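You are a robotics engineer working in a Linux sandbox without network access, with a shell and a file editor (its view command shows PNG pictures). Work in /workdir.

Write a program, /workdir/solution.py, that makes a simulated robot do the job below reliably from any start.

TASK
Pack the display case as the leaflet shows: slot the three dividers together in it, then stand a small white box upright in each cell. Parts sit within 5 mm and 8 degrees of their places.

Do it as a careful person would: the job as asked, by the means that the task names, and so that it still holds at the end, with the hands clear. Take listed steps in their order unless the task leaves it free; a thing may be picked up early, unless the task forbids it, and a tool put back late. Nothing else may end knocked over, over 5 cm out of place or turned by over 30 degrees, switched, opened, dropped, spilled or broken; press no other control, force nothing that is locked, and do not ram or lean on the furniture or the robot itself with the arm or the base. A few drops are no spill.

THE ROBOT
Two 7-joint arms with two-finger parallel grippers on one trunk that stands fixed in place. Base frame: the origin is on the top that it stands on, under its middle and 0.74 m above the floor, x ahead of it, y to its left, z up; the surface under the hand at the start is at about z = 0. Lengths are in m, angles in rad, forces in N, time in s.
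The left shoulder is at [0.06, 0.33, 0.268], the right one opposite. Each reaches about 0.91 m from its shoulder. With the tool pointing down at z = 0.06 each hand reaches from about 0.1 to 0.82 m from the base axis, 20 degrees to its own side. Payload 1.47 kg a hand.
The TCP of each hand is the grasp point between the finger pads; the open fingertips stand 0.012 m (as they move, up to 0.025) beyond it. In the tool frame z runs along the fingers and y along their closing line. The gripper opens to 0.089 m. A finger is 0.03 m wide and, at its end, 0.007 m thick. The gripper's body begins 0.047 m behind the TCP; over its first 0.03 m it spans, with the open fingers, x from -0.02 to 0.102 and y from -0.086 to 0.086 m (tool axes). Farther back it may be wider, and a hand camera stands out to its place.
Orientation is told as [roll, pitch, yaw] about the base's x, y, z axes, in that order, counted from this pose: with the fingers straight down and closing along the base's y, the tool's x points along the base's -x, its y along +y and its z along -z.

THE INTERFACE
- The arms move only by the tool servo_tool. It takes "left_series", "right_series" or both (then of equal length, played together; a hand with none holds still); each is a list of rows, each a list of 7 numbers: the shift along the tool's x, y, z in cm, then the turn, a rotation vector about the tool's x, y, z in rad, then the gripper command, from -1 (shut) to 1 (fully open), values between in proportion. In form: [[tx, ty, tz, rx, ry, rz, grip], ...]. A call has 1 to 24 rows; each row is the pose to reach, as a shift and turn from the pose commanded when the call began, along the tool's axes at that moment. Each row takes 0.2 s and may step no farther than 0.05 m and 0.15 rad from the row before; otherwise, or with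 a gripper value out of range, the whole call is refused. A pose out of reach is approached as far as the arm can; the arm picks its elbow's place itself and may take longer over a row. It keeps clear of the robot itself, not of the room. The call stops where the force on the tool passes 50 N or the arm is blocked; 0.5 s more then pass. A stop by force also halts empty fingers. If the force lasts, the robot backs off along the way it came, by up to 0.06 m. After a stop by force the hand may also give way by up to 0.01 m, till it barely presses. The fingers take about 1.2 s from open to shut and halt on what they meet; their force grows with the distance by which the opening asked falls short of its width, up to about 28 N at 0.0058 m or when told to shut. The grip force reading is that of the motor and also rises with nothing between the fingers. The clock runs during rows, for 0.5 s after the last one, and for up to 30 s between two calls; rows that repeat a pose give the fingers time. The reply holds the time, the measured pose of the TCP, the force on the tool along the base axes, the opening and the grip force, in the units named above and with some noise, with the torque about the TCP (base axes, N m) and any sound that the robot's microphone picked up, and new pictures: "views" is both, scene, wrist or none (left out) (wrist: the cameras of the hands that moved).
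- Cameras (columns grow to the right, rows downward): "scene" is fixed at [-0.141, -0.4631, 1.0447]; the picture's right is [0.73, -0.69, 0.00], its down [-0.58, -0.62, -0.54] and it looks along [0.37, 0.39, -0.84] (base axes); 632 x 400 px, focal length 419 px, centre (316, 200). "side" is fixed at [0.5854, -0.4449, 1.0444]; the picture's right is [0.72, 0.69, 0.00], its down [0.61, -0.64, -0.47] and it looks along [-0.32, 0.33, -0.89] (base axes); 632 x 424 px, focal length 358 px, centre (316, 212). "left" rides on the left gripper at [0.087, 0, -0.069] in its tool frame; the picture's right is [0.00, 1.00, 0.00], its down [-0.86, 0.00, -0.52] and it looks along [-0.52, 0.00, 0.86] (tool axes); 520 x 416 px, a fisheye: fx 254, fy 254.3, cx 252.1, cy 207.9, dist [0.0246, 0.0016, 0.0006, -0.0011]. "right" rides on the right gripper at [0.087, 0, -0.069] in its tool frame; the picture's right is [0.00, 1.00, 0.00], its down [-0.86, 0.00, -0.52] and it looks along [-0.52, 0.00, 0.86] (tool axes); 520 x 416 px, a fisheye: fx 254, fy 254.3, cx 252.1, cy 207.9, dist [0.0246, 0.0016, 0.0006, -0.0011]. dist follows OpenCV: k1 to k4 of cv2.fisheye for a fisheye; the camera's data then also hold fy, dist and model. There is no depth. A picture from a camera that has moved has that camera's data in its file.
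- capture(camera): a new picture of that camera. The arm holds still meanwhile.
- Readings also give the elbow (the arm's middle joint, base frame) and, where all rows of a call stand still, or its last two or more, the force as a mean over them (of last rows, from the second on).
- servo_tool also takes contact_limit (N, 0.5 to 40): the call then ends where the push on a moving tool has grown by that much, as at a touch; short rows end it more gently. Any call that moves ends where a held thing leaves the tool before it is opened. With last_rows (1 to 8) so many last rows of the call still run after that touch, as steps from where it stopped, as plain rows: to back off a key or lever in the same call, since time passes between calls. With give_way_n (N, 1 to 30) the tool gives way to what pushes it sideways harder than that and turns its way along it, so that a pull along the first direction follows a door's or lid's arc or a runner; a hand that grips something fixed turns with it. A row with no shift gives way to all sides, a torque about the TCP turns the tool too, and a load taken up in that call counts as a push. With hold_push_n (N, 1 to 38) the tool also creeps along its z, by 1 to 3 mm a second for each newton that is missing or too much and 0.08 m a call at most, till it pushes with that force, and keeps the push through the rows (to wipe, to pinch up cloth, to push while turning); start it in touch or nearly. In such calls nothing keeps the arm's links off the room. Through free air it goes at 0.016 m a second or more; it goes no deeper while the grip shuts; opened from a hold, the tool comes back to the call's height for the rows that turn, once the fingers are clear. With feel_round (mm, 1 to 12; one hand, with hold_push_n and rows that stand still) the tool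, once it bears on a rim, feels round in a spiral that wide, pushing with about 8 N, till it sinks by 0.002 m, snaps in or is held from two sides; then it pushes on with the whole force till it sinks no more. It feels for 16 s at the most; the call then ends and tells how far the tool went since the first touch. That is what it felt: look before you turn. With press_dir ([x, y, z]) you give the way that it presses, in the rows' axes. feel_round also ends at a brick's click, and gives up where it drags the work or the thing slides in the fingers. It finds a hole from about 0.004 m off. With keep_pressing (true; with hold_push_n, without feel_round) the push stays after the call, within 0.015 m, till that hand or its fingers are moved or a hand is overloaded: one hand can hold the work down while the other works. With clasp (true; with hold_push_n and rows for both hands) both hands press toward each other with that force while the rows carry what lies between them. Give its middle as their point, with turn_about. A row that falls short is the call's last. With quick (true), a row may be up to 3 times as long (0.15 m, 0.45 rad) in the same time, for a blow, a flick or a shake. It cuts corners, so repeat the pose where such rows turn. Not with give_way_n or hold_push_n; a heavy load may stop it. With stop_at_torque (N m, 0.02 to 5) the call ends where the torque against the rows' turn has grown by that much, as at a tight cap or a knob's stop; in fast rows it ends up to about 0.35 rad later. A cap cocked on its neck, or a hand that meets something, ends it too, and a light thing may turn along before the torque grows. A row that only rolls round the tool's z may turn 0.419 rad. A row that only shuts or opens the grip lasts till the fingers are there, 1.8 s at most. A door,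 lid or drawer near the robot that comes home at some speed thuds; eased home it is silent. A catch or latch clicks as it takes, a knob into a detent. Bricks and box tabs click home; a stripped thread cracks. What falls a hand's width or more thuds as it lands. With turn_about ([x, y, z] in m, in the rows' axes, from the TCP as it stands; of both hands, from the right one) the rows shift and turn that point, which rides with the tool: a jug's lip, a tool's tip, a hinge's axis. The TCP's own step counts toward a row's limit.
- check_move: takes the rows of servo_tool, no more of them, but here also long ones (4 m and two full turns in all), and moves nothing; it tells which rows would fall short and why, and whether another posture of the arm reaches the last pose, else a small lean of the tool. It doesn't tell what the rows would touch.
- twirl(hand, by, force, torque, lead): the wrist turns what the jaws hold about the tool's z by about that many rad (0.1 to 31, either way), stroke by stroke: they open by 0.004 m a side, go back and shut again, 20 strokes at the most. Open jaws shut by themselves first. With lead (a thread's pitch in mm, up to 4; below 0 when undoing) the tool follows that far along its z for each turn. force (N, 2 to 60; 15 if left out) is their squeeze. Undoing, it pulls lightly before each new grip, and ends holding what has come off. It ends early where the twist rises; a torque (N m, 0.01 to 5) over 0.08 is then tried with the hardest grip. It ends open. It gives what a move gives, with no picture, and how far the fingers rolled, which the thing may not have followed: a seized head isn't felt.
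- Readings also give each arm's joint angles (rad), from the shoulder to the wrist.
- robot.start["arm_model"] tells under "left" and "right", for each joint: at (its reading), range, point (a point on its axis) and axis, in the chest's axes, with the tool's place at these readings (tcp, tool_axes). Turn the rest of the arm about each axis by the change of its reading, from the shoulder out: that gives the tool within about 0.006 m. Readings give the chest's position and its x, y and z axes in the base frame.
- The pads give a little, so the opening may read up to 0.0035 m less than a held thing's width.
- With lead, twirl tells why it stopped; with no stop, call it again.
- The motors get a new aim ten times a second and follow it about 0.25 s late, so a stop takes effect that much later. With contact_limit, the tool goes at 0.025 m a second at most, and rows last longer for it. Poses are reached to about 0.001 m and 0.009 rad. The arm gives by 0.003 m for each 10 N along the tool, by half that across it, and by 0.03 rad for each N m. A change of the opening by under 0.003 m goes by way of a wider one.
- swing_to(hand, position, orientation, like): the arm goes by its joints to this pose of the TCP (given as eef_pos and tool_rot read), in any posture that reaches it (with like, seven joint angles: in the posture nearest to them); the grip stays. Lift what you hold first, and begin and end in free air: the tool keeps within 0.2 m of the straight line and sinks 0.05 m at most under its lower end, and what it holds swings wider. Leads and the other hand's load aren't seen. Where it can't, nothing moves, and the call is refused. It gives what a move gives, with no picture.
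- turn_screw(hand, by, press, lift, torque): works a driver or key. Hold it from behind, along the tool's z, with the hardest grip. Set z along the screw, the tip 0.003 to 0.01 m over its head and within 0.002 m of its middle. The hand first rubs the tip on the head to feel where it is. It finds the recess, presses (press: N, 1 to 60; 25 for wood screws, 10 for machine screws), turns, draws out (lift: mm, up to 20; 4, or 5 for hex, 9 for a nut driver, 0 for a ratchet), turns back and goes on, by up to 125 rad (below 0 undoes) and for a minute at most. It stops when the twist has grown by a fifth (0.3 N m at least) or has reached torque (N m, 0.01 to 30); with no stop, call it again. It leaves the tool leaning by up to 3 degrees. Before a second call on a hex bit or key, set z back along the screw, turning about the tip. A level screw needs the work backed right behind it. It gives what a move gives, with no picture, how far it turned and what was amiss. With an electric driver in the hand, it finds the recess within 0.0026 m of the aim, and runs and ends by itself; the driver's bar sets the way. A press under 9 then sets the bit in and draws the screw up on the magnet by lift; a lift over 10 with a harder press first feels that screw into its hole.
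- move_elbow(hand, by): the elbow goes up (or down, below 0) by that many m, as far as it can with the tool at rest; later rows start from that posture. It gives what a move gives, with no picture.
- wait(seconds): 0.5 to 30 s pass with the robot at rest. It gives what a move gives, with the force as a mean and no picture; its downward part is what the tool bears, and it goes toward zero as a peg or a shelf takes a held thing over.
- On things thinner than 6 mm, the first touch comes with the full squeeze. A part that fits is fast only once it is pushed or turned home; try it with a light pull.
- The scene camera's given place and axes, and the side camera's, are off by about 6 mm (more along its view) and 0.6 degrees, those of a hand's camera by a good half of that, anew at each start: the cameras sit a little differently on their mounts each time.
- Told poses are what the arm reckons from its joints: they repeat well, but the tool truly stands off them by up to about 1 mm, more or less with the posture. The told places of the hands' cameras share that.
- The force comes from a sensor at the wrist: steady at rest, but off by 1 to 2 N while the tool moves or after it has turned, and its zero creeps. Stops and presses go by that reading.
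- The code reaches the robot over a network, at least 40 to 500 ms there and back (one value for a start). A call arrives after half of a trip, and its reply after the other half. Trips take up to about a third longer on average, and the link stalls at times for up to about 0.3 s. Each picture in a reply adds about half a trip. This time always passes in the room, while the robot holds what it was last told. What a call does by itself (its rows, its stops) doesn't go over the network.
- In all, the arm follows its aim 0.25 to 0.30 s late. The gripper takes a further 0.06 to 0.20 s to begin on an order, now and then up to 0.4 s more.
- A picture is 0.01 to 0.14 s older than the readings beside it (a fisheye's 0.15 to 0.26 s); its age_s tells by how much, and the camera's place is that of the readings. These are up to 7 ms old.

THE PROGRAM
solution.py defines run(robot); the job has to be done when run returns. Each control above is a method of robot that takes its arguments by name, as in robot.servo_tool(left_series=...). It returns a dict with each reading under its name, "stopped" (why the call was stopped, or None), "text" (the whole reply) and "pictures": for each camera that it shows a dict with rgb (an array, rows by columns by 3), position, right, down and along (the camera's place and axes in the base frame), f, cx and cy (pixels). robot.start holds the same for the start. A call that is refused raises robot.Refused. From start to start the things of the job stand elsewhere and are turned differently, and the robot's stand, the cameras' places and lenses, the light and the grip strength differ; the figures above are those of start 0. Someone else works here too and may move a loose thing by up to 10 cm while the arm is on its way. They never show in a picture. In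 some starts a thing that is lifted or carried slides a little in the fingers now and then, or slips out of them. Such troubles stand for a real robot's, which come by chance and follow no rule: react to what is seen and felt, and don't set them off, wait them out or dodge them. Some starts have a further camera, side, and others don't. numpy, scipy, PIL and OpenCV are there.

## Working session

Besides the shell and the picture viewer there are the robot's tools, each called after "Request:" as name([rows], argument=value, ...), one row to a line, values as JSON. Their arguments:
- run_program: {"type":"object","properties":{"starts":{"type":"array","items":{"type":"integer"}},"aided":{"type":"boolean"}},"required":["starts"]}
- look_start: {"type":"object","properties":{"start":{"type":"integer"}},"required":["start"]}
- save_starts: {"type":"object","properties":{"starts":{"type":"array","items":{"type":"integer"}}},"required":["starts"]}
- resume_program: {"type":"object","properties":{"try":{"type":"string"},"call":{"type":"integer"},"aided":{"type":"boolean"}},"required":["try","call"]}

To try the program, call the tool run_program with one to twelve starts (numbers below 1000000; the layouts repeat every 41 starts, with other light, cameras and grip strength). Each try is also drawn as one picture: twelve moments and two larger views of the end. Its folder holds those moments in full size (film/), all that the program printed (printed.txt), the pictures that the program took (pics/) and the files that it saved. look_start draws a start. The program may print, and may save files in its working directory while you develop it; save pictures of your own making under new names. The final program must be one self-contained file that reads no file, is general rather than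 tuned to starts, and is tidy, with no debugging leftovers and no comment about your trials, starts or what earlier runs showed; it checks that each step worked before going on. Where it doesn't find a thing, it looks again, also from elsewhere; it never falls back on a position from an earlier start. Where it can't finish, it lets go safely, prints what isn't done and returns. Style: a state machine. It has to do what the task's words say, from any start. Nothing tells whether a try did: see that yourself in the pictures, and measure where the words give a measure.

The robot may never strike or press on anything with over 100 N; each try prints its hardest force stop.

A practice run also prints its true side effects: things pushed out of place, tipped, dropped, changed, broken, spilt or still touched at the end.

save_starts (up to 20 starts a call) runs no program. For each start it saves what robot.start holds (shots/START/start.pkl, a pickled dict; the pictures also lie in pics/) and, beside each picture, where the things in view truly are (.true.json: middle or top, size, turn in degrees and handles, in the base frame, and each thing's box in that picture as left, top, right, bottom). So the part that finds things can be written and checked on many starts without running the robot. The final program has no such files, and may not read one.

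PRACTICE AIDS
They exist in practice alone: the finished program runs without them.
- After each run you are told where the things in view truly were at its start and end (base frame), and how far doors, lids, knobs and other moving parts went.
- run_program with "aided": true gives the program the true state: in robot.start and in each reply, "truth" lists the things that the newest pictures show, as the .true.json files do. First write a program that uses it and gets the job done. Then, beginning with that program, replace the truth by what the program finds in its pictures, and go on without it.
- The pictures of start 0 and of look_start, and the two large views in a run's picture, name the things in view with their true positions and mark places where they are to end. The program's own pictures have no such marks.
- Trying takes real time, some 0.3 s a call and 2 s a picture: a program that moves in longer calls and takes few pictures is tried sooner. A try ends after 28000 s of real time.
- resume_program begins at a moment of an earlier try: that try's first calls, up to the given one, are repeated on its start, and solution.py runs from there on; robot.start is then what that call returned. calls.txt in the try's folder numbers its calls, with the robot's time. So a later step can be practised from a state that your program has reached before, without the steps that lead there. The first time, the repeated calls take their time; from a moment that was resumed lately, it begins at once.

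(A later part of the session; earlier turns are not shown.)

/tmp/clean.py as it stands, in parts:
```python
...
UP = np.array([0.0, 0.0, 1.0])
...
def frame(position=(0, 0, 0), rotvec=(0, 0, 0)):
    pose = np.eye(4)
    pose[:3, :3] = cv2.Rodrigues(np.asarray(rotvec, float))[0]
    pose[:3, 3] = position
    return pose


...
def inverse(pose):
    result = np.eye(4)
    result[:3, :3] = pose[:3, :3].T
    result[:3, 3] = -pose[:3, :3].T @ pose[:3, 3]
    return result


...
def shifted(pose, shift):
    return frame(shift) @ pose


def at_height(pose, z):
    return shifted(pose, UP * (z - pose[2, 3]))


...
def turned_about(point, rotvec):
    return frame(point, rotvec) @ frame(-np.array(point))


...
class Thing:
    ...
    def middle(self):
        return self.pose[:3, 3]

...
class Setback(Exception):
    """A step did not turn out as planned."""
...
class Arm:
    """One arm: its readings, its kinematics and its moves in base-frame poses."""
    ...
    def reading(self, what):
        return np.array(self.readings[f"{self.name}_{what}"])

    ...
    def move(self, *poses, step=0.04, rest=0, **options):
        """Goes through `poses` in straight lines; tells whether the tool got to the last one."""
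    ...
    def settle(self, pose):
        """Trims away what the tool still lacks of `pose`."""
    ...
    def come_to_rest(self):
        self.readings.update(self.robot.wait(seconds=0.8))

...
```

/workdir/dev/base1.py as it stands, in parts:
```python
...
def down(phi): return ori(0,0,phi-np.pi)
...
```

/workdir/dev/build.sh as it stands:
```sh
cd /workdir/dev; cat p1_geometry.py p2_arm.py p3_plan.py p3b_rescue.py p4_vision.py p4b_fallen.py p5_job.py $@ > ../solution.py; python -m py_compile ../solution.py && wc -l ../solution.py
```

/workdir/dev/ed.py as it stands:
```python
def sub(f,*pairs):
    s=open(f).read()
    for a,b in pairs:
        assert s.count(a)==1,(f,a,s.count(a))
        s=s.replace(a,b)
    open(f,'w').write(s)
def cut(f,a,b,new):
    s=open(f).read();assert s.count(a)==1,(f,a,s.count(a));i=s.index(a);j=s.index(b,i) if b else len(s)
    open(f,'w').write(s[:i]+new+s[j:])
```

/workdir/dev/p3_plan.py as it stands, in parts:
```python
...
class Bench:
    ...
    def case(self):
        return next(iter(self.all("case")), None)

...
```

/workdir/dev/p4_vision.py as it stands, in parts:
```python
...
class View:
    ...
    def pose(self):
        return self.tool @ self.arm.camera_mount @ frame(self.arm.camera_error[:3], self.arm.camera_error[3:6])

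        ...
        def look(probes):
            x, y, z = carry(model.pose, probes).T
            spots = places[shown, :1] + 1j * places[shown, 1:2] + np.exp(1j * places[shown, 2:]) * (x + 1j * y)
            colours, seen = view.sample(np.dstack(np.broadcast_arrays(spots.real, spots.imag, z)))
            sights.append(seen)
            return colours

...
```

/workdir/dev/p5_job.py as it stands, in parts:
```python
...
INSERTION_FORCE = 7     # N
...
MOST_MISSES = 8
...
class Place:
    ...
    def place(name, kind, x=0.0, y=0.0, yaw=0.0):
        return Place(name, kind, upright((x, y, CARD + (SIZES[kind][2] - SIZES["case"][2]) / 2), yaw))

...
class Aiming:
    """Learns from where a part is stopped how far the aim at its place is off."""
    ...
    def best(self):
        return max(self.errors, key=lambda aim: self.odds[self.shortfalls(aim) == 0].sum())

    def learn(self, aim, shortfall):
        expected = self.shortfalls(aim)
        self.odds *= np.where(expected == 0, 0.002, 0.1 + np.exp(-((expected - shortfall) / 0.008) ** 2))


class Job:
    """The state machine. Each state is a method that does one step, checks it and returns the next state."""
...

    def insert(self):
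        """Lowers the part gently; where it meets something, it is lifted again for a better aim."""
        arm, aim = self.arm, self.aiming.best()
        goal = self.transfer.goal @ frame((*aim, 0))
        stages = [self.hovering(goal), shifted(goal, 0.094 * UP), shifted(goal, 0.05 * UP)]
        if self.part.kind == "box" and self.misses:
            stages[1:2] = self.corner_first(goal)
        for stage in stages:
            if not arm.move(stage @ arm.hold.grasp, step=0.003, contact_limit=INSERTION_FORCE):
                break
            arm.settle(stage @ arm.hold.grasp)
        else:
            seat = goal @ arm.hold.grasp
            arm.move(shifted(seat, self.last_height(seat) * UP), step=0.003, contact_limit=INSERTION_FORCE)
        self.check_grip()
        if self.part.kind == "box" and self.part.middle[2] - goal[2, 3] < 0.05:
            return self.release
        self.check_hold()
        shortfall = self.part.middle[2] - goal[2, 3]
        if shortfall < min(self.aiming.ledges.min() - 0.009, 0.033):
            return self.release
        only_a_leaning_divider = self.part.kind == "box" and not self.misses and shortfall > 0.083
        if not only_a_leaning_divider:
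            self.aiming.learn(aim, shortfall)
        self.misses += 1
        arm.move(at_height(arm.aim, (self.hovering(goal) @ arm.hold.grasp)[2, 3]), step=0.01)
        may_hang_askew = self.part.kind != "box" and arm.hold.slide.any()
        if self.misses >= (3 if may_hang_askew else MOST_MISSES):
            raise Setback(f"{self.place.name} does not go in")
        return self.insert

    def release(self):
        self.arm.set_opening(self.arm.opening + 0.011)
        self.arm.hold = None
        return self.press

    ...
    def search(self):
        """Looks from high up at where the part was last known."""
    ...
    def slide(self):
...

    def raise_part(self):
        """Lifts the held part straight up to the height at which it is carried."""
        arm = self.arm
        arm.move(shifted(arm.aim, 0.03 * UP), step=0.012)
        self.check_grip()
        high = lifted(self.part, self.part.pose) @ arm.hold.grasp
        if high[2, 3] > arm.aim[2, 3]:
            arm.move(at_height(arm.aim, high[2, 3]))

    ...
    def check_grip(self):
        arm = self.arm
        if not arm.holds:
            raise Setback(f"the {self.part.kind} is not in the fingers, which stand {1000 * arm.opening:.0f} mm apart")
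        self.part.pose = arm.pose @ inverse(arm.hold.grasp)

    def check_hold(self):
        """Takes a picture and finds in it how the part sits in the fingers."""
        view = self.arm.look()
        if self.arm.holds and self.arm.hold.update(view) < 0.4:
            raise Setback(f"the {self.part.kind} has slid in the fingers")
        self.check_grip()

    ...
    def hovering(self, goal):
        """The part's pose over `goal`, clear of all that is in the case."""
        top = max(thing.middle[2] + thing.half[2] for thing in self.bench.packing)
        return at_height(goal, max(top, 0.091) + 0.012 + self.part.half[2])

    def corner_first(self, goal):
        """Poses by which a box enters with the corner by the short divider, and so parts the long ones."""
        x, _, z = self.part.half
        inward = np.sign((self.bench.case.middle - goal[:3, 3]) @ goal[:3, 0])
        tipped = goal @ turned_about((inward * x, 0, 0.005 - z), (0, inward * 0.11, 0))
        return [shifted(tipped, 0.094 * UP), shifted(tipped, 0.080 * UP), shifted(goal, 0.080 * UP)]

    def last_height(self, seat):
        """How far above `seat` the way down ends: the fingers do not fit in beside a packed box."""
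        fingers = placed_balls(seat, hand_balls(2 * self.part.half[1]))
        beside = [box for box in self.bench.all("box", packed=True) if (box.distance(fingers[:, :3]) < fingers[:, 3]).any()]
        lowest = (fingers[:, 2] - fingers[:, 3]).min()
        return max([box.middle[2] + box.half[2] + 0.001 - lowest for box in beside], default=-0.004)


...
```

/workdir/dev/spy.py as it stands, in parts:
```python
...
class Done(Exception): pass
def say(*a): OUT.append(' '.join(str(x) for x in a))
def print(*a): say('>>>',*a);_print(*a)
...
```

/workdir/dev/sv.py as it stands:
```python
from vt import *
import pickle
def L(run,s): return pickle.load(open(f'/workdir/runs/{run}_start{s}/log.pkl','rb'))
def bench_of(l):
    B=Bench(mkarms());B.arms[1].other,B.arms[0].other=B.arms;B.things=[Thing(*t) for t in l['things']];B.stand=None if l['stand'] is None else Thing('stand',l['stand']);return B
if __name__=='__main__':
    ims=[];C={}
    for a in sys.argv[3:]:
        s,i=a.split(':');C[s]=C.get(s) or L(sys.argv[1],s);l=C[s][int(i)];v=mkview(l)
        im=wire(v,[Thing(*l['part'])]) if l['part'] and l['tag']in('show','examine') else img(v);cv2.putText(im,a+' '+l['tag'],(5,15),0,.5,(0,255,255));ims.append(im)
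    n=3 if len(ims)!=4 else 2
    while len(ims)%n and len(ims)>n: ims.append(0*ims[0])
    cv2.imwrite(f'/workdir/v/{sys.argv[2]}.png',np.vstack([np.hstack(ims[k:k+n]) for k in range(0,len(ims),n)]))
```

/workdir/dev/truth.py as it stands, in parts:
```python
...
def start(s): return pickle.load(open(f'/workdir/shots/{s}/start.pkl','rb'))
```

View /workdir/v/a.png

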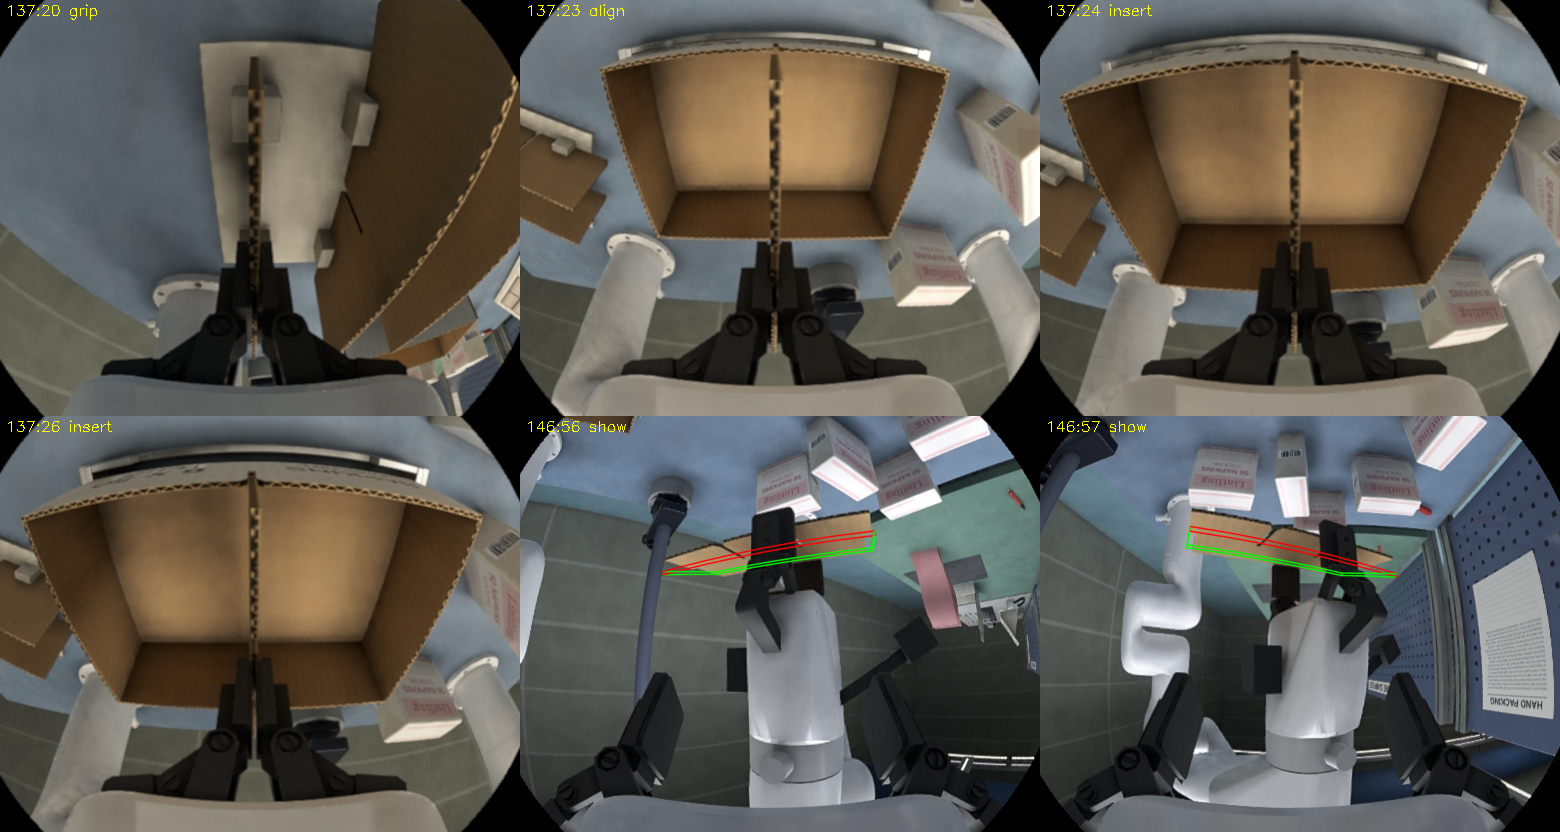

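```bash
cd /workdir/dev; python - <<'E'
import glob,re,collections
C=collections.Counter();out=[]
for f in sorted(glob.glob('/workdir/runs/0[2-4]*_start*/out.txt')):
    kind=None;seq=[];slid=''
    def flush(end):
        global seq,slid
        if kind: C[kind,bool(seq)]+=1
        if seq and kind!='box': out.append(f"{f.split('/')[3].replace('_start','/')} {kind} {slid} {' '.join(seq[:7])} {end}")
        seq=[];slid=''
    for l in open(f):
        if m:=re.search(r'choose the .*?(short|long|box)',l): kind=m[1]
        elif l.startswith('   miss'): seq.append(re.sub(r'\s+',' ',l[8:]).strip().replace('. ',' ').replace('[ ','[').replace(' ]',']').replace('.]',']').replace('] ',']'))
        elif l.startswith('   hold') and not seq: slid='slid'
        elif ' show ' in l and not seq: slid='shown'
        elif ' press misses' in l: flush('ok')
    if seq: flush('--')
print(C);print('\n'.join(out))
E
grep -n "servo_tool\|capture" ../runs/049_start137/calls.txt | sed -n '50,66p' | cut -c1-110; cat mkres.py; cat res.py | cut -c1-300 | tail -8
```

```text
Counter({('box', False): 281, ('long', False): 139, ('short', False): 80, ('short', True): 8, ('long', True): 5, ('box', True): 3})
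034/47 short slid [0 0]60.2 ok
034/63 short  [0 0]45.6 [0 -2.5]45.7 [0 2.5]46.1 [0 -5]75.4 [0 5]73.7 [-2.5 0]44.6 [-2.5 -2.5]43.4 ok
035/130 short slid [0 0]38.0 [-2.5 0]38.1 [2.5 0]37.2 [-5 0]38.6 [5 0]37.0 [-7.5 0]38.9 [7.5 0]36.5 ok
036/136 long  [0 0]29.9 ok
036/143 long  [0 0]37.5 ok
038/124 long slid [0 0]60.4 [-2.5 0]64.9 [2.5 0]27.3 --
039/125 short shown [0 0]81.8 [2.5 2.5]66.2 [-2.5 -2.5]68.2 [2.5 -0.5]45.8 [5 -0.5]45.9 [-5 -0.5]45.8 [-2.5 -0.5]45.8 --
047/139 long slid [0 0]54.2 [0 -2.5]52.2 [0 2.5]91.3 ok
047/140 short shown [0 0]79.2 [-2.5 -2.5]41.1 [2.5 -2.5]87.7 [-2.5 2.5]41.7 [-2.5 0]41.4 [-2.5 5]41.8 [-2.5 -5]40.7 --
047/147 short shown [0 0]62.5 [-2.5 0]63.5 [2.5 -0.5]62.7 [0 0]61.8 [2.5 0]62.1 [-2.5 0]62.7 [0 0]62.2 --
048/137 short shown [0 0]37.5 [-2.5 0]34.8 [2.5 0]42.8 [-5 0]38.0 [5 0]39.6 [-7.5 0]36.5 [7.5 0]41.1 --
049/137 short slid [0 0]40.5 [-2.5 0]42.4 [0 0]63.4 [-2.5 -0.5]66.8 [1.5 2]66.8 [0 0]69.2 [-2.5 -1.5]42.1 --
049/138 long  [0 0]60.8 [2.5 0]57.3 [-2.5 0]77.9 [-5 0]77.4 [5 0]40.5 [5 -2.5]42.0 [5 2.5]74.9 ok
107:107 187.5 s servo_tool
108:108 188.9 s servo_tool
109:109 192.7 s servo_tool
110:110 193.8 s servo_tool
111:111 195.0 s servo_tool
112:112 196.1 s servo_tool
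113:113 197.9 s servo_tool
115:115 199.7 s capture
116:116 201.7 s servo_tool
117:117 202.8 s servo_tool
118:118 204.0 s servo_tool
119:119 205.2 s servo_tool
120:120 206.4 s servo_tool
121:121 207.8 s servo_tool
122:122 208.9 s servo_tool
123:123 212.7 s servo_tool
124:124 213.9 s servo_tool
# args: run start logindex -> res.py, which resumes at judge after that picture; prints the call number
from sv import *
run,s,i=sys.argv[1],sys.argv[2],int(sys.argv[3]);Lg=L(run,s);l=Lg[i];cal={x['name']:x['cal'].tolist() for x in Lg[:i+1]}
for x in Lg[17:]: cal[x['name']]=x['cal'].tolist()
mount={x['name']:x['mount'].tolist() for x in Lg}
def plain(o): return {k:plain(v) for k,v in o.items()} if isinstance(o,dict) else np.asarray(o).tolist()
D=dict(cal=cal,mount=mount,things=[(k,P.tolist(),bool(p),bool(a)) for k,P,p,a in l['things']],stand=l['stand'].tolist(),part=(l['part'][0],l['part'][1].tolist()),rd=plain(l['rd']),model=plain(FR.start['arm_model']),chest=plain(FR.start['chest position']))
open('res.py','w').write('RES='+repr(D)+'''
_init=Job.__init__
def init(J,r):
    r.start={**RES['rd'],**r.start,'arm_model':RES['model'],'chest position':RES['chest'],'pictures':{n:r.r.capture(camera=n)['pictures'][n] for n in('left','right')}}
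    _init(J,r);J.calibrated=True
    for a in J.arms: a.camera_error=np.array(RES['cal'][a.name]);a.camera_mount=np.array(RES['mount'][a.name])
    J.arm=min(J.arms,key=lambda a:a.parked)
    J.bench.things=[Thing(k,np.array(P),p,a) for k,P,p,a in RES['things']];J.bench.stand=Thing('stand',np.array(RES['stand']))
    for pl in J.places: pl.part=next((t for t in J.bench.things if t.packed and t.kind==pl.kind and sits_at(t,J.goal_of(pl),.01)),None)
    J.part=Thing(RES['part'][0],np.array(RES['part'][1]),astray=True);J.bench.things.append(J.part);J.place=next(p for p in J.places if not p.part);J.first=J.part;J.put_off.add(J.part)
Job.__init__=init;Job.raise_hands=lambda J:J.examine
_pr=Job.press
def pr(J):
    r=_pr(J)
    if not any(t.astray for t in J.bench.things): raise Done('ok')
    return r
Job.press=pr;CUR['names'][pr]='press';CUR['limit']=1300
''')
caps=[c.split()[0] for c in open(f'/workdir/runs/{run}_start{s}/calls.txt') if 'capture' in c];print('call',caps[i])
    J.part=Thing(RES['part'][0],np.array(RES['part'][1]),astray=True);J.bench.things.append(J.part);J.place=next(p for p in J.places if not p.part);J.first=J.part;J.put_off.add(J.part)
Job.__init__=init;Job.raise_hands=lambda J:J.examine
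_pr=Job.press
def pr(J):
    r=_pr(J)
    if not any(t.astray for t in J.bench.things): raise Done('ok')
    return r
Job.press=pr;CUR['names'][pr]='press';CUR['limit']=1300
```

```bash
cd /workdir/dev; cp p*.py bak11/; python - <<'E'
from ed import *
cut('p5_job.py','    def insert(self):','    def release(self):','''    def insert(self):
        """Lowers the part gently; where it meets something, it is lifted off that for a better aim."""
        arm, part, aim = self.arm, self.part, self.aiming.best()
        goal = self.transfer.goal @ frame((*aim, 0))
        self.lower_part(goal)
        self.check_grip()
        if part.kind == "box" and part.middle[2] - goal[2, 3] < 0.05:
            return self.release
        self.check_hold()
        shortfall = part.middle[2] - goal[2, 3]
        if shortfall < min(self.aiming.ledges.min() - 0.009, 0.033):
            return self.release
        only_a_leaning_divider = part.kind == "box" and not self.misses and shortfall > 0.083
        if not only_a_leaning_divider:
            self.aiming.learn(aim, shortfall)
        self.misses += 1
        arm.move(at_height(arm.aim, (self.stages(goal)[0] @ arm.hold.grasp)[2, 3]), step=0.01)
        may_hang_askew = part.kind != "box" and arm.hold.slide.any()
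        if self.misses >= (5 if may_hang_askew else MOST_MISSES):
            raise Setback(f"{self.place.name} does not go in")
        return self.insert

''')
sub('p5_job.py',('''    def raise_part(self):
''','''    def lower_part(self, goal):
        """Takes the held part down to `goal`. A divider that rubs goes on from where the hand has given way to."""
        arm, seat = self.arm, goal @ self.arm.hold.grasp
        for stage in self.stages(goal):
            if not arm.move(stage @ arm.hold.grasp, step=0.003, contact_limit=INSERTION_FORCE):
                break
            arm.settle(stage @ arm.hold.grasp)
        else:
            arm.move(shifted(seat, self.last_height(seat) * UP), step=0.003, contact_limit=INSERTION_FORCE)
        before = np.inf
        while self.part.kind != "box" and seat[2, 3] + 0.01 < arm.aim[2, 3] < before - 0.003:
            before = arm.aim[2, 3]
            arm.move(at_height(arm.aim, seat[2, 3]), step=0.003, contact_limit=INSERTION_FORCE)

    def raise_part(self):
'''),('''    def corner_first(self, goal):
''','''    def stages(self, goal):
        """The part's poses on its way down. A divider that has missed stays low, or it might lift the case."""
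        stages = [self.hovering(goal), shifted(goal, 0.094 * UP), shifted(goal, 0.05 * UP)]
        if self.misses and self.part.kind == "box":
            stages[1:2] = self.corner_first(goal)
        elif self.misses:
            first = at_height(goal, self.part.middle[2] + 0.008)
            stages = [first, *(stage for stage in stages if stage[2, 3] < first[2, 3])]
        return stages

    def corner_first(self, goal):
'''))
E
grep -n "def release" -B3 -A3 p5_job.py
cat > exp17.py <<'E'

# short divider inserted with deliberate errors; what is felt, and whether the case comes along
_insert=Job.insert
def tr(J):
    J.arm.look();T={t['name']:t for t in CUR['truth']};c,d=T['display case'],T['short divider']
    return (np.array(c['centre'])*1e3).round().astype(int),(np.array(d['centre'])*1e3).round().astype(int),d['tilt']
def fm(a): a.come_to_rest();return np.r_[a.reading('force'),a.reading('moment')*100]
_mv=Arm.move
def mv(a,*p,**k):
    r=_mv(a,*p,**k)
    if not r and CUR.get('base') is not None:
        J=CUR['job'];say('     st',((a.pose[:3,3]-p[-1][:3,3])*1e3)[:2],round((a.pose@inverse(a.hold.grasp))[2,3]*1e3-47,1),(np.r_[a.reading('force'),a.reading('moment')*100]-CUR['base'])[:5])
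    return r
Arm.move=mv
def insert(J):
    a=J.arm;rng=np.random.default_rng(int(J.robot.start['pictures']['scene']['rgb'].sum()));G=J.transfer.goal;CUR['tag']='press'
    for n in range(30):
        if time.time()-CUR['t0']>CUR['limit']: break
        ex,ey=rng.choice([-1,1],2)*[(rng.uniform(1.5,5),rng.uniform(0,1.2)),(rng.uniform(1.5,5),rng.uniform(0,1.2)),(rng.uniform(0,1.2),rng.uniform(1.2,3)),(rng.uniform(1.5,4),rng.uniform(1,2.5))][rng.integers(4)]
        tl=rng.normal(0,.8);J.transfer.goal=shifted(G,(ex/1e3,ey/1e3,0))@frame(rotvec=(0,np.radians(tl),0));once=n%2
        J.aiming,J.misses=Aiming(J.place,inverse(J.bench.case.pose)@G),0
        a.move(J.hovering(J.transfer.goal)@a.hold.grasp,step=.015);a.settle(a.aim);c,d,t=tr(J);CUR['base']=b=fm(a)
        say(f'TRIAL {"once" if once else "full"} inj {ex:.1f} {ey:.1f} {tl:.1f} true',(d-c)[:2],t,'case',c,'sx',round(G[0,0]))
        if c[2]>42: break
        try:
            if once: J.lower_part(J.transfer.goal);res='-'
            else:
                while _ins0(J)!=J.release: pass
                res='IN'
        except Setback as e: res=str(e)
        CUR['base']=None;low=a.aim;sh=(low@inverse(a.hold.grasp))[2,3]*1e3-47
        a.move(shifted(low,.018*UP),step=.012);c,d,t=tr(J);say(f'   RESULT {res} misses {J.misses} short {sh:.0f} | up: case z',c[2],'div',(d-c),t,(fm(a)-b)[:3])
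        if c[2]>42:
            up=a.aim
            for nm,W in (('xy',[shifted(up,v) for v in((.0015,0,0),(-.0015,0,0),(0,.0015,0),(0,-.0015,0))]),('roll',[turned_about(J.part.middle,(s*.05,0,0))@up for s in(1,-1,1,-1)]),('pitch',[turned_about(J.part.middle,(0,s*.04,0))@up for s in(1,-1,1,-1)])):
                a.move(*[w for w in W for _ in(0,1)],up);c,d,t=tr(J);say('      wiggle',nm,'case z',c[2],d-c,t,(fm(a)-b)[:3])
                if c[2]<=42: break
        a.move(at_height(a.aim,(J.hovering(G)@a.hold.grasp)[2,3]),step=.01)
        J.check_hold()
    raise Done('ok')
_ins0=[c.cell_contents for c in _insert.__closure__ if callable(c.cell_contents)][0]
Job.insert=insert;CUR['names'][insert]='insert';CUR['limit']=1000
E
sh build.sh spy.py exp17.py; python -c "
import sys;sys.path.insert(0,'/workdir');import solution;print(solution._ins0)"
```

```text
259-            raise Setback(f"{self.place.name} does not go in")
260-        return self.insert
261-
262:    def release(self):
263-        self.arm.set_opening(self.arm.opening + 0.011)
264-        self.arm.hold = None
265-        return self.press
2777 ../solution.py
<function Job.insert at 0x7f75eb5bf100>
```

Request:
run_program(starts=[130,136,137,138,140,143,145,147], aided=true)

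```text
start 130: the program ran to its end; ended at 669 s after 454 calls; force stops 0; side effects: cross divider is still touched; picture: runs/050_start130/film.png
truly, at the start (base frame, m): short divider middle [0.121, 0.025, 0.052], turned -82.0 degrees; long divider middle [0.183, 0.034, 0.052], turned -82.0 degrees; long divider middle [0.244, 0.043, 0.052], turned -82.0 degrees; small white box middle [0.133, -0.47, 0.058], turned 157.0 degrees; small white box middle [0.124, -0.635, 0.058], turned 176.0 degrees; small white box middle [0.31, -0.548, 0.058], turned 172.0 degrees; small white box middle [0.505, -0.548, 0.058], turned 56.0 degrees; small white box middle [0.451, -0.379, 0.058], turned 82.0 degrees; small white box middle [0.37, -0.643, 0.058], turned 169.0 degrees; divider stand middle [0.183, 0.034, 0.015], turned -82.0 degrees; display case middle [0.285, -0.25, 0.04], turned -90.0 degrees; leaflet middle [0.629, -0.232, 0.133], turned -88.0 degrees
truly, at the end (base frame, m): short divider middle [0.287, -0.251, 0.047], turned 0.0 degrees; long divider middle [0.316, -0.25, 0.147], turned -90.0 degrees; long divider middle [0.243, 0.042, 0.052], turned -82.0 degrees; small white box middle [0.133, -0.47, 0.058], turned 157.0 degrees; small white box middle [0.124, -0.635, 0.058], turned 176.0 degrees; small white box middle [0.31, -0.548, 0.058], turned 172.0 degrees; small white box middle [0.505, -0.548, 0.058], turned 56.0 degrees; small white box middle [0.451, -0.379, 0.058], turned 82.0 degrees; small white box middle [0.37, -0.643, 0.058], turned 169.0 degrees; display case middle [0.286, -0.251, 0.04], turned -90.0 degrees; leaflet middle [0.629, -0.232, 0.133], turned -88.0 degrees; divider stand middle [0.182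, 0.034, 0.015], turned -82.0 degrees
Setback: the short divider is not in the fingers, which stand 0 mm apart

start 136: the program ran to its end; ended at 633 s after 469 calls; force stops 0; side effects: spine divider is still touched; picture: runs/050_start136/film.png
truly, at the start (base frame, m): short divider middle [0.178, 0.255, 0.052], turned -98.0 degrees; long divider middle [0.24, 0.247, 0.052], turned -98.0 degrees; long divider middle [0.301, 0.238, 0.052], turned -98.0 degrees; small white box middle [0.092, -0.148, 0.058], turned -55.0 degrees; small white box middle [0.116, -0.524, 0.058], turned 153.0 degrees; small white box middle [0.409, -0.377, 0.058], turned 84.0 degrees; small white box middle [0.211, -0.412, 0.058], turned 16.0 degrees; small white box middle [0.281, -0.288, 0.058], turned -170.0 degrees; small white box middle [0.394, -0.563, 0.058], turned 40.0 degrees; leaflet middle [0.534, -0.063, 0.133], turned -89.0 degrees; display case middle [0.285, -0.05, 0.04], turned -90.0 degrees
truly, at the end (base frame, m): short divider middle [0.284, -0.048, 0.147], turned 0.0 degrees; long divider middle [0.239, 0.247, 0.052], turned -98.0 degrees; long divider middle [0.301, 0.238, 0.052], turned -98.0 degrees; small white box middle [0.092, -0.148, 0.058], turned -55.0 degrees; small white box middle [0.116, -0.524, 0.058], turned 153.0 degrees; small white box middle [0.409, -0.377, 0.058], turned 84.0 degrees; small white box middle [0.211, -0.412, 0.058], turned 16.0 degrees; small white box middle [0.281, -0.288, 0.058], turned -170.0 degrees; small white box middle [0.394, -0.563, 0.058], turned 40.0 degrees; display case middle [0.287, -0.046, 0.068], turned -89.0 degrees; leaflet middle [0.534, -0.063, 0.133], turned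 -89.0 degrees; divider stand middle [0.239, 0.247, 0.015], turned -98.0 degrees

start 137: the program ran to its end; ended at 625 s after 412 calls; force stops 0; side effects: spine divider is still touched; picture: runs/050_start137/film.png
truly, at the start (base frame, m): short divider middle [0.197, 0.463, 0.052], turned -117.0 degrees; long divider middle [0.252, 0.435, 0.052], turned -117.0 degrees; long divider middle [0.307, 0.406, 0.052], turned -117.0 degrees; small white box middle [0.11, -0.121, 0.058], turned 77.0 degrees; small white box middle [0.255, -0.374, 0.058], turned -99.0 degrees; small white box middle [0.3, -0.161, 0.058], turned 45.0 degrees; small white box middle [0.349, -0.309, 0.058], turned 75.0 degrees; small white box middle [0.441, -0.103, 0.058], turned -94.0 degrees; small white box middle [0.449, -0.308, 0.058], turned 96.0 degrees; leaflet middle [0.616, 0.156, 0.133], turned -86.0 degrees; display case middle [0.285, 0.1, 0.04], turned -90.0 degrees; divider stand middle [0.252, 0.435, 0.015], turned -117.0 degrees; marker pen middle [0.62, -0.47, 0.009], turned -25.0 degrees
truly, at the end (base frame, m): short divider middle [0.289, 0.101, 0.147], turned -180.0 degrees; long divider middle [0.252, 0.435, 0.052], turned -117.0 degrees; long divider middle [0.307, 0.406, 0.052], turned -117.0 degrees; small white box middle [0.11, -0.121, 0.058], turned 77.0 degrees; small white box middle [0.255, -0.374, 0.058], turned -99.0 degrees; small white box middle [0.3, -0.161, 0.058], turned 45.0 degrees; small white box middle [0.349, -0.309, 0.058], turned 75.0 degrees; small white box middle [0.441, -0.103, 0.058], turned -94.0 degrees; small white box middle [0.449, -0.308, 0.058], turned 96.0 degrees; display case middle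 [0.286, 0.101, 0.04], turned -90.0 degrees; leaflet middle [0.616, 0.156, 0.133], turned -86.0 degrees; divider stand middle [0.252, 0.435, 0.015], turned -117.0 degrees

start 138: the program ran to its end; ended at 673 s after 485 calls; force stops 0; side effects: spine divider is still touched; picture: runs/050_start138/film.png
truly, at the start (base frame, m): short divider middle [0.281, 0.119, 0.052], turned -112.0 degrees; long divider middle [0.338, 0.096, 0.052], turned -112.0 degrees; long divider middle [0.395, 0.072, 0.052], turned -112.0 degrees; small white box middle [0.457, -0.463, 0.058], turned 178.0 degrees; small white box middle [0.065, -0.48, 0.058], turned -49.0 degrees; small white box middle [0.233, -0.455, 0.058], turned -12.0 degrees; small white box middle [0.328, -0.676, 0.058], turned -75.0 degrees; small white box middle [0.436, -0.554, 0.058], turned 16.0 degrees; small white box middle [0.112, -0.694, 0.058], turned -141.0 degrees; leaflet middle [0.592, -0.191, 0.133], turned -90.0 degrees; divider stand middle [0.338, 0.096, 0.015], turned -112.0 degrees; display case middle [0.285, -0.25, 0.04], turned -90.0 degrees; masking tape middle [0.62, 0.32, 0.013], turned -90.0 degrees
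truly, at the end (base frame, m): short divider middle [0.284, -0.247, 0.146], turned 0.0 degrees; long divider middle [0.338, 0.096, 0.052], turned -112.0 degrees; long divider middle [0.395, 0.072, 0.052], turned -112.0 degrees; small white box middle [0.457, -0.463, 0.058], turned 178.0 degrees; small white box middle [0.065, -0.48, 0.058], turned -49.0 degrees; small white box middle [0.233, -0.455, 0.058], turned -12.0 degrees; small white box middle [0.328, -0.676, 0.058], turned -75.0 degrees; small white box middle [0.436, -0.554, 0.058], turned 16.0 degrees; small white box middle [0.112, -0.694, 0.058], turned -141.0 degrees; display case middle [0.284, -0.25, 0.04], turned -90.0 degrees; leaflet middle [0.592, -0.191, 0.133], turned -90.0 degrees; divider stand middle [0.338, 0.096, 0.015], turned -112.0 degrees

start 140: the program ran to its end; ended at 696 s after 413 calls; force stops 0; side effects: spine divider is still touched; picture: runs/050_start140/film.png
truly, at the start (base frame, m): short divider middle [0.195, 0.565, 0.052], turned -68.0 degrees; long divider middle [0.252, 0.588, 0.052], turned -68.0 degrees; long divider middle [0.31, 0.611, 0.052], turned -68.0 degrees; small white box middle [0.134, -0.034, 0.058], turned -128.0 degrees; small white box middle [0.152, -0.206, 0.058], turned 104.0 degrees; small white box middle [0.255, -0.004, 0.058], turned -81.0 degrees; small white box middle [0.28, -0.171, 0.058], turned -61.0 degrees; small white box middle [0.419, -0.145, 0.058], turned 22.0 degrees; small white box middle [0.416, -0.289, 0.058], turned 15.0 degrees; leaflet middle [0.55, 0.183, 0.133], turned -99.0 degrees; divider stand middle [0.252, 0.588, 0.015], turned -68.0 degrees; display case middle [0.285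, 0.25, 0.04], turned -90.0 degrees
truly, at the end (base frame, m): short divider middle [0.329, -0.031, 0.3], turned -22.0 degrees; long divider middle [0.252, 0.588, 0.052], turned -68.0 degrees; long divider middle [0.31, 0.611, 0.052], turned -68.0 degrees; small white box middle [0.134, -0.034, 0.058], turned -128.0 degrees; small white box middle [0.152, -0.206, 0.058], turned 104.0 degrees; small white box middle [0.255, -0.004, 0.058], turned -81.0 degrees; small white box middle [0.28, -0.171, 0.058], turned -61.0 degrees; small white box middle [0.419, -0.145, 0.058], turned 22.0 degrees; small white box middle [0.416, -0.289, 0.058], turned 15.0 degrees; leaflet middle [0.55, 0.183, 0.133], turned -99.0 degrees; display case middle [0.284, 0.25, 0.04], turned -90.0 degrees
Setback: the short divider has slid in the fingers
Setback: the short divider has slid in the fingers

start 143: the program ran to its end; ended at 697 s after 352 calls; force stops 0; side effects: cross divider is still touched; picture: runs/050_start143/film.png
truly, at the start (base frame, m): short divider middle [0.182, 0.538, 0.052], turned -76.0 degrees; long divider middle [0.242, 0.553, 0.052], turned -76.0 degrees; long divider middle [0.303, 0.568, 0.052], turned -76.0 degrees; small white box middle [0.177, 0.038, 0.058], turned -145.0 degrees; small white box middle [0.107, -0.133, 0.058], turned 56.0 degrees; small white box middle [0.338, -0.004, 0.058], turned -95.0 degrees; small white box middle [0.306, -0.195, 0.058], turned -119.0 degrees; small white box middle [0.49, -0.012, 0.058], turned -16.0 degrees; small white box middle [0.437, -0.212, 0.058], turned 68.0 degrees; leaflet middle [0.555, 0.302, 0.133], turned -81.0 degrees; display case middle [0.285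, 0.25, 0.04], turned -90.0 degrees; divider stand middle [0.242, 0.553, 0.015], turned -76.0 degrees
truly, at the end (base frame, m): short divider middle [0.286, 0.249, 0.047], turned -180.0 degrees; long divider middle [0.33, -0.031, 0.301], turned 152.0 degrees; long divider middle [0.303, 0.568, 0.052], turned -76.0 degrees; small white box middle [0.177, 0.038, 0.058], turned -145.0 degrees; small white box middle [0.107, -0.133, 0.058], turned 56.0 degrees; small white box middle [0.338, -0.004, 0.058], turned -95.0 degrees; small white box middle [0.306, -0.195, 0.058], turned -119.0 degrees; small white box middle [0.49, -0.012, 0.058], turned -16.0 degrees; small white box middle [0.437, -0.212, 0.058], turned 68.0 degrees; display case middle [0.286, 0.249, 0.04], turned -90.0 degrees
Setback: the short divider is not in the fingers, which stand 0 mm apart
Setback: the long divider is not in the fingers, which stand 0 mm apart

start 145: the program ran to its end; ended at 627 s after 404 calls; force stops 0; side effects: none; picture: runs/050_start145/film.png
truly, at the start (base frame, m): short divider middle [0.229, 0.377, 0.052], turned -63.0 degrees; long divider middle [0.285, 0.405, 0.052], turned -63.0 degrees; long divider middle [0.34, 0.434, 0.052], turned -63.0 degrees; small white box middle [0.354, -0.014, 0.058], turned 86.0 degrees; small white box middle [0.206, -0.301, 0.058], turned -50.0 degrees; small white box middle [0.275, -0.154, 0.058], turned 40.0 degrees; small white box middle [0.471, -0.335, 0.058], turned -146.0 degrees; small white box middle [0.449, -0.189, 0.058], turned -74.0 degrees; small white box middle [0.043, -0.158, 0.058], turned -170.0 degrees; leaflet middle [0.532, 0.116, 0.133], turned -89.0 degrees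; display case middle [0.185, 0.1, 0.04], turned -90.0 degrees; divider stand middle [0.285, 0.405, 0.015], turned -63.0 degrees
truly, at the end (base frame, m): short divider middle [0.187, 0.097, 0.072], turned 2.0 degrees; long divider middle [0.285, 0.405, 0.052], turned -63.0 degrees; long divider middle [0.34, 0.434, 0.052], turned -63.0 degrees; small white box middle [0.354, -0.014, 0.058], turned 86.0 degrees; small white box middle [0.206, -0.301, 0.058], turned -50.0 degrees; small white box middle [0.275, -0.154, 0.058], turned 40.0 degrees; small white box middle [0.471, -0.335, 0.058], turned -146.0 degrees; small white box middle [0.449, -0.189, 0.058], turned -74.0 degrees; small white box middle [0.043, -0.158, 0.058], turned -170.0 degrees; display case middle [0.186, 0.099, 0.04], turned -90.0 degrees; divider stand middle [0.285, 0.405, 0.015], turned -63.0 degrees; leaflet middle [0.532, 0.116, 0.133], turned -89.0 degrees
Setback: the short divider is not in the fingers, which stand 0 mm apart

start 147: the program ran to its end; ended at 673 s after 443 calls; force stops 0; side effects: spine divider is still touched; picture: runs/050_start147/film.png
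truly, at the start (base frame, m): short divider middle [0.258, 0.35, 0.052], turned -116.0 degrees; long divider middle [0.314, 0.323, 0.052], turned -116.0 degrees; long divider middle [0.37, 0.296, 0.052], turned -116.0 degrees; small white box middle [0.103, -0.209, 0.058], turned 13.0 degrees; small white box middle [0.214, -0.485, 0.058], turned 57.0 degrees; small white box middle [0.3, -0.249, 0.058], turned 156.0 degrees; small white box middle [0.351, -0.425, 0.058], turned -90.0 degrees; small white box middle [0.438, -0.251, 0.058], turned -125.0 degrees; small white box middle [0.514, -0.408, 0.058], turned 35.0 degrees; leaflet middle [0.611, 0.038, 0.133], turned -91.0 degrees; display case middle [0.285, 0.0, 0.04], turned -90.0 degrees; marker pen middle [0.62, -0.57, 0.009], turned -25.0 degrees
truly, at the end (base frame, m): short divider middle [0.286, 0.0, 0.147], turned -180.0 degrees; long divider middle [0.314, 0.323, 0.052], turned -116.0 degrees; long divider middle [0.37, 0.296, 0.052], turned -116.0 degrees; small white box middle [0.103, -0.209, 0.058], turned 13.0 degrees; small white box middle [0.214, -0.485, 0.058], turned 57.0 degrees; small white box middle [0.3, -0.249, 0.058], turned 156.0 degrees; small white box middle [0.351, -0.425, 0.058], turned -90.0 degrees; small white box middle [0.438, -0.251, 0.058], turned -125.0 degrees; small white box middle [0.514, -0.408, 0.058], turned 35.0 degrees; display case middle [0.286, -0.001, 0.04], turned -90.0 degrees; leaflet middle [0.611, 0.038, 0.133], turned -91.0 degrees; divider stand middle [0.314, 0.323, 0.015], turned -116.0 degrees
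```

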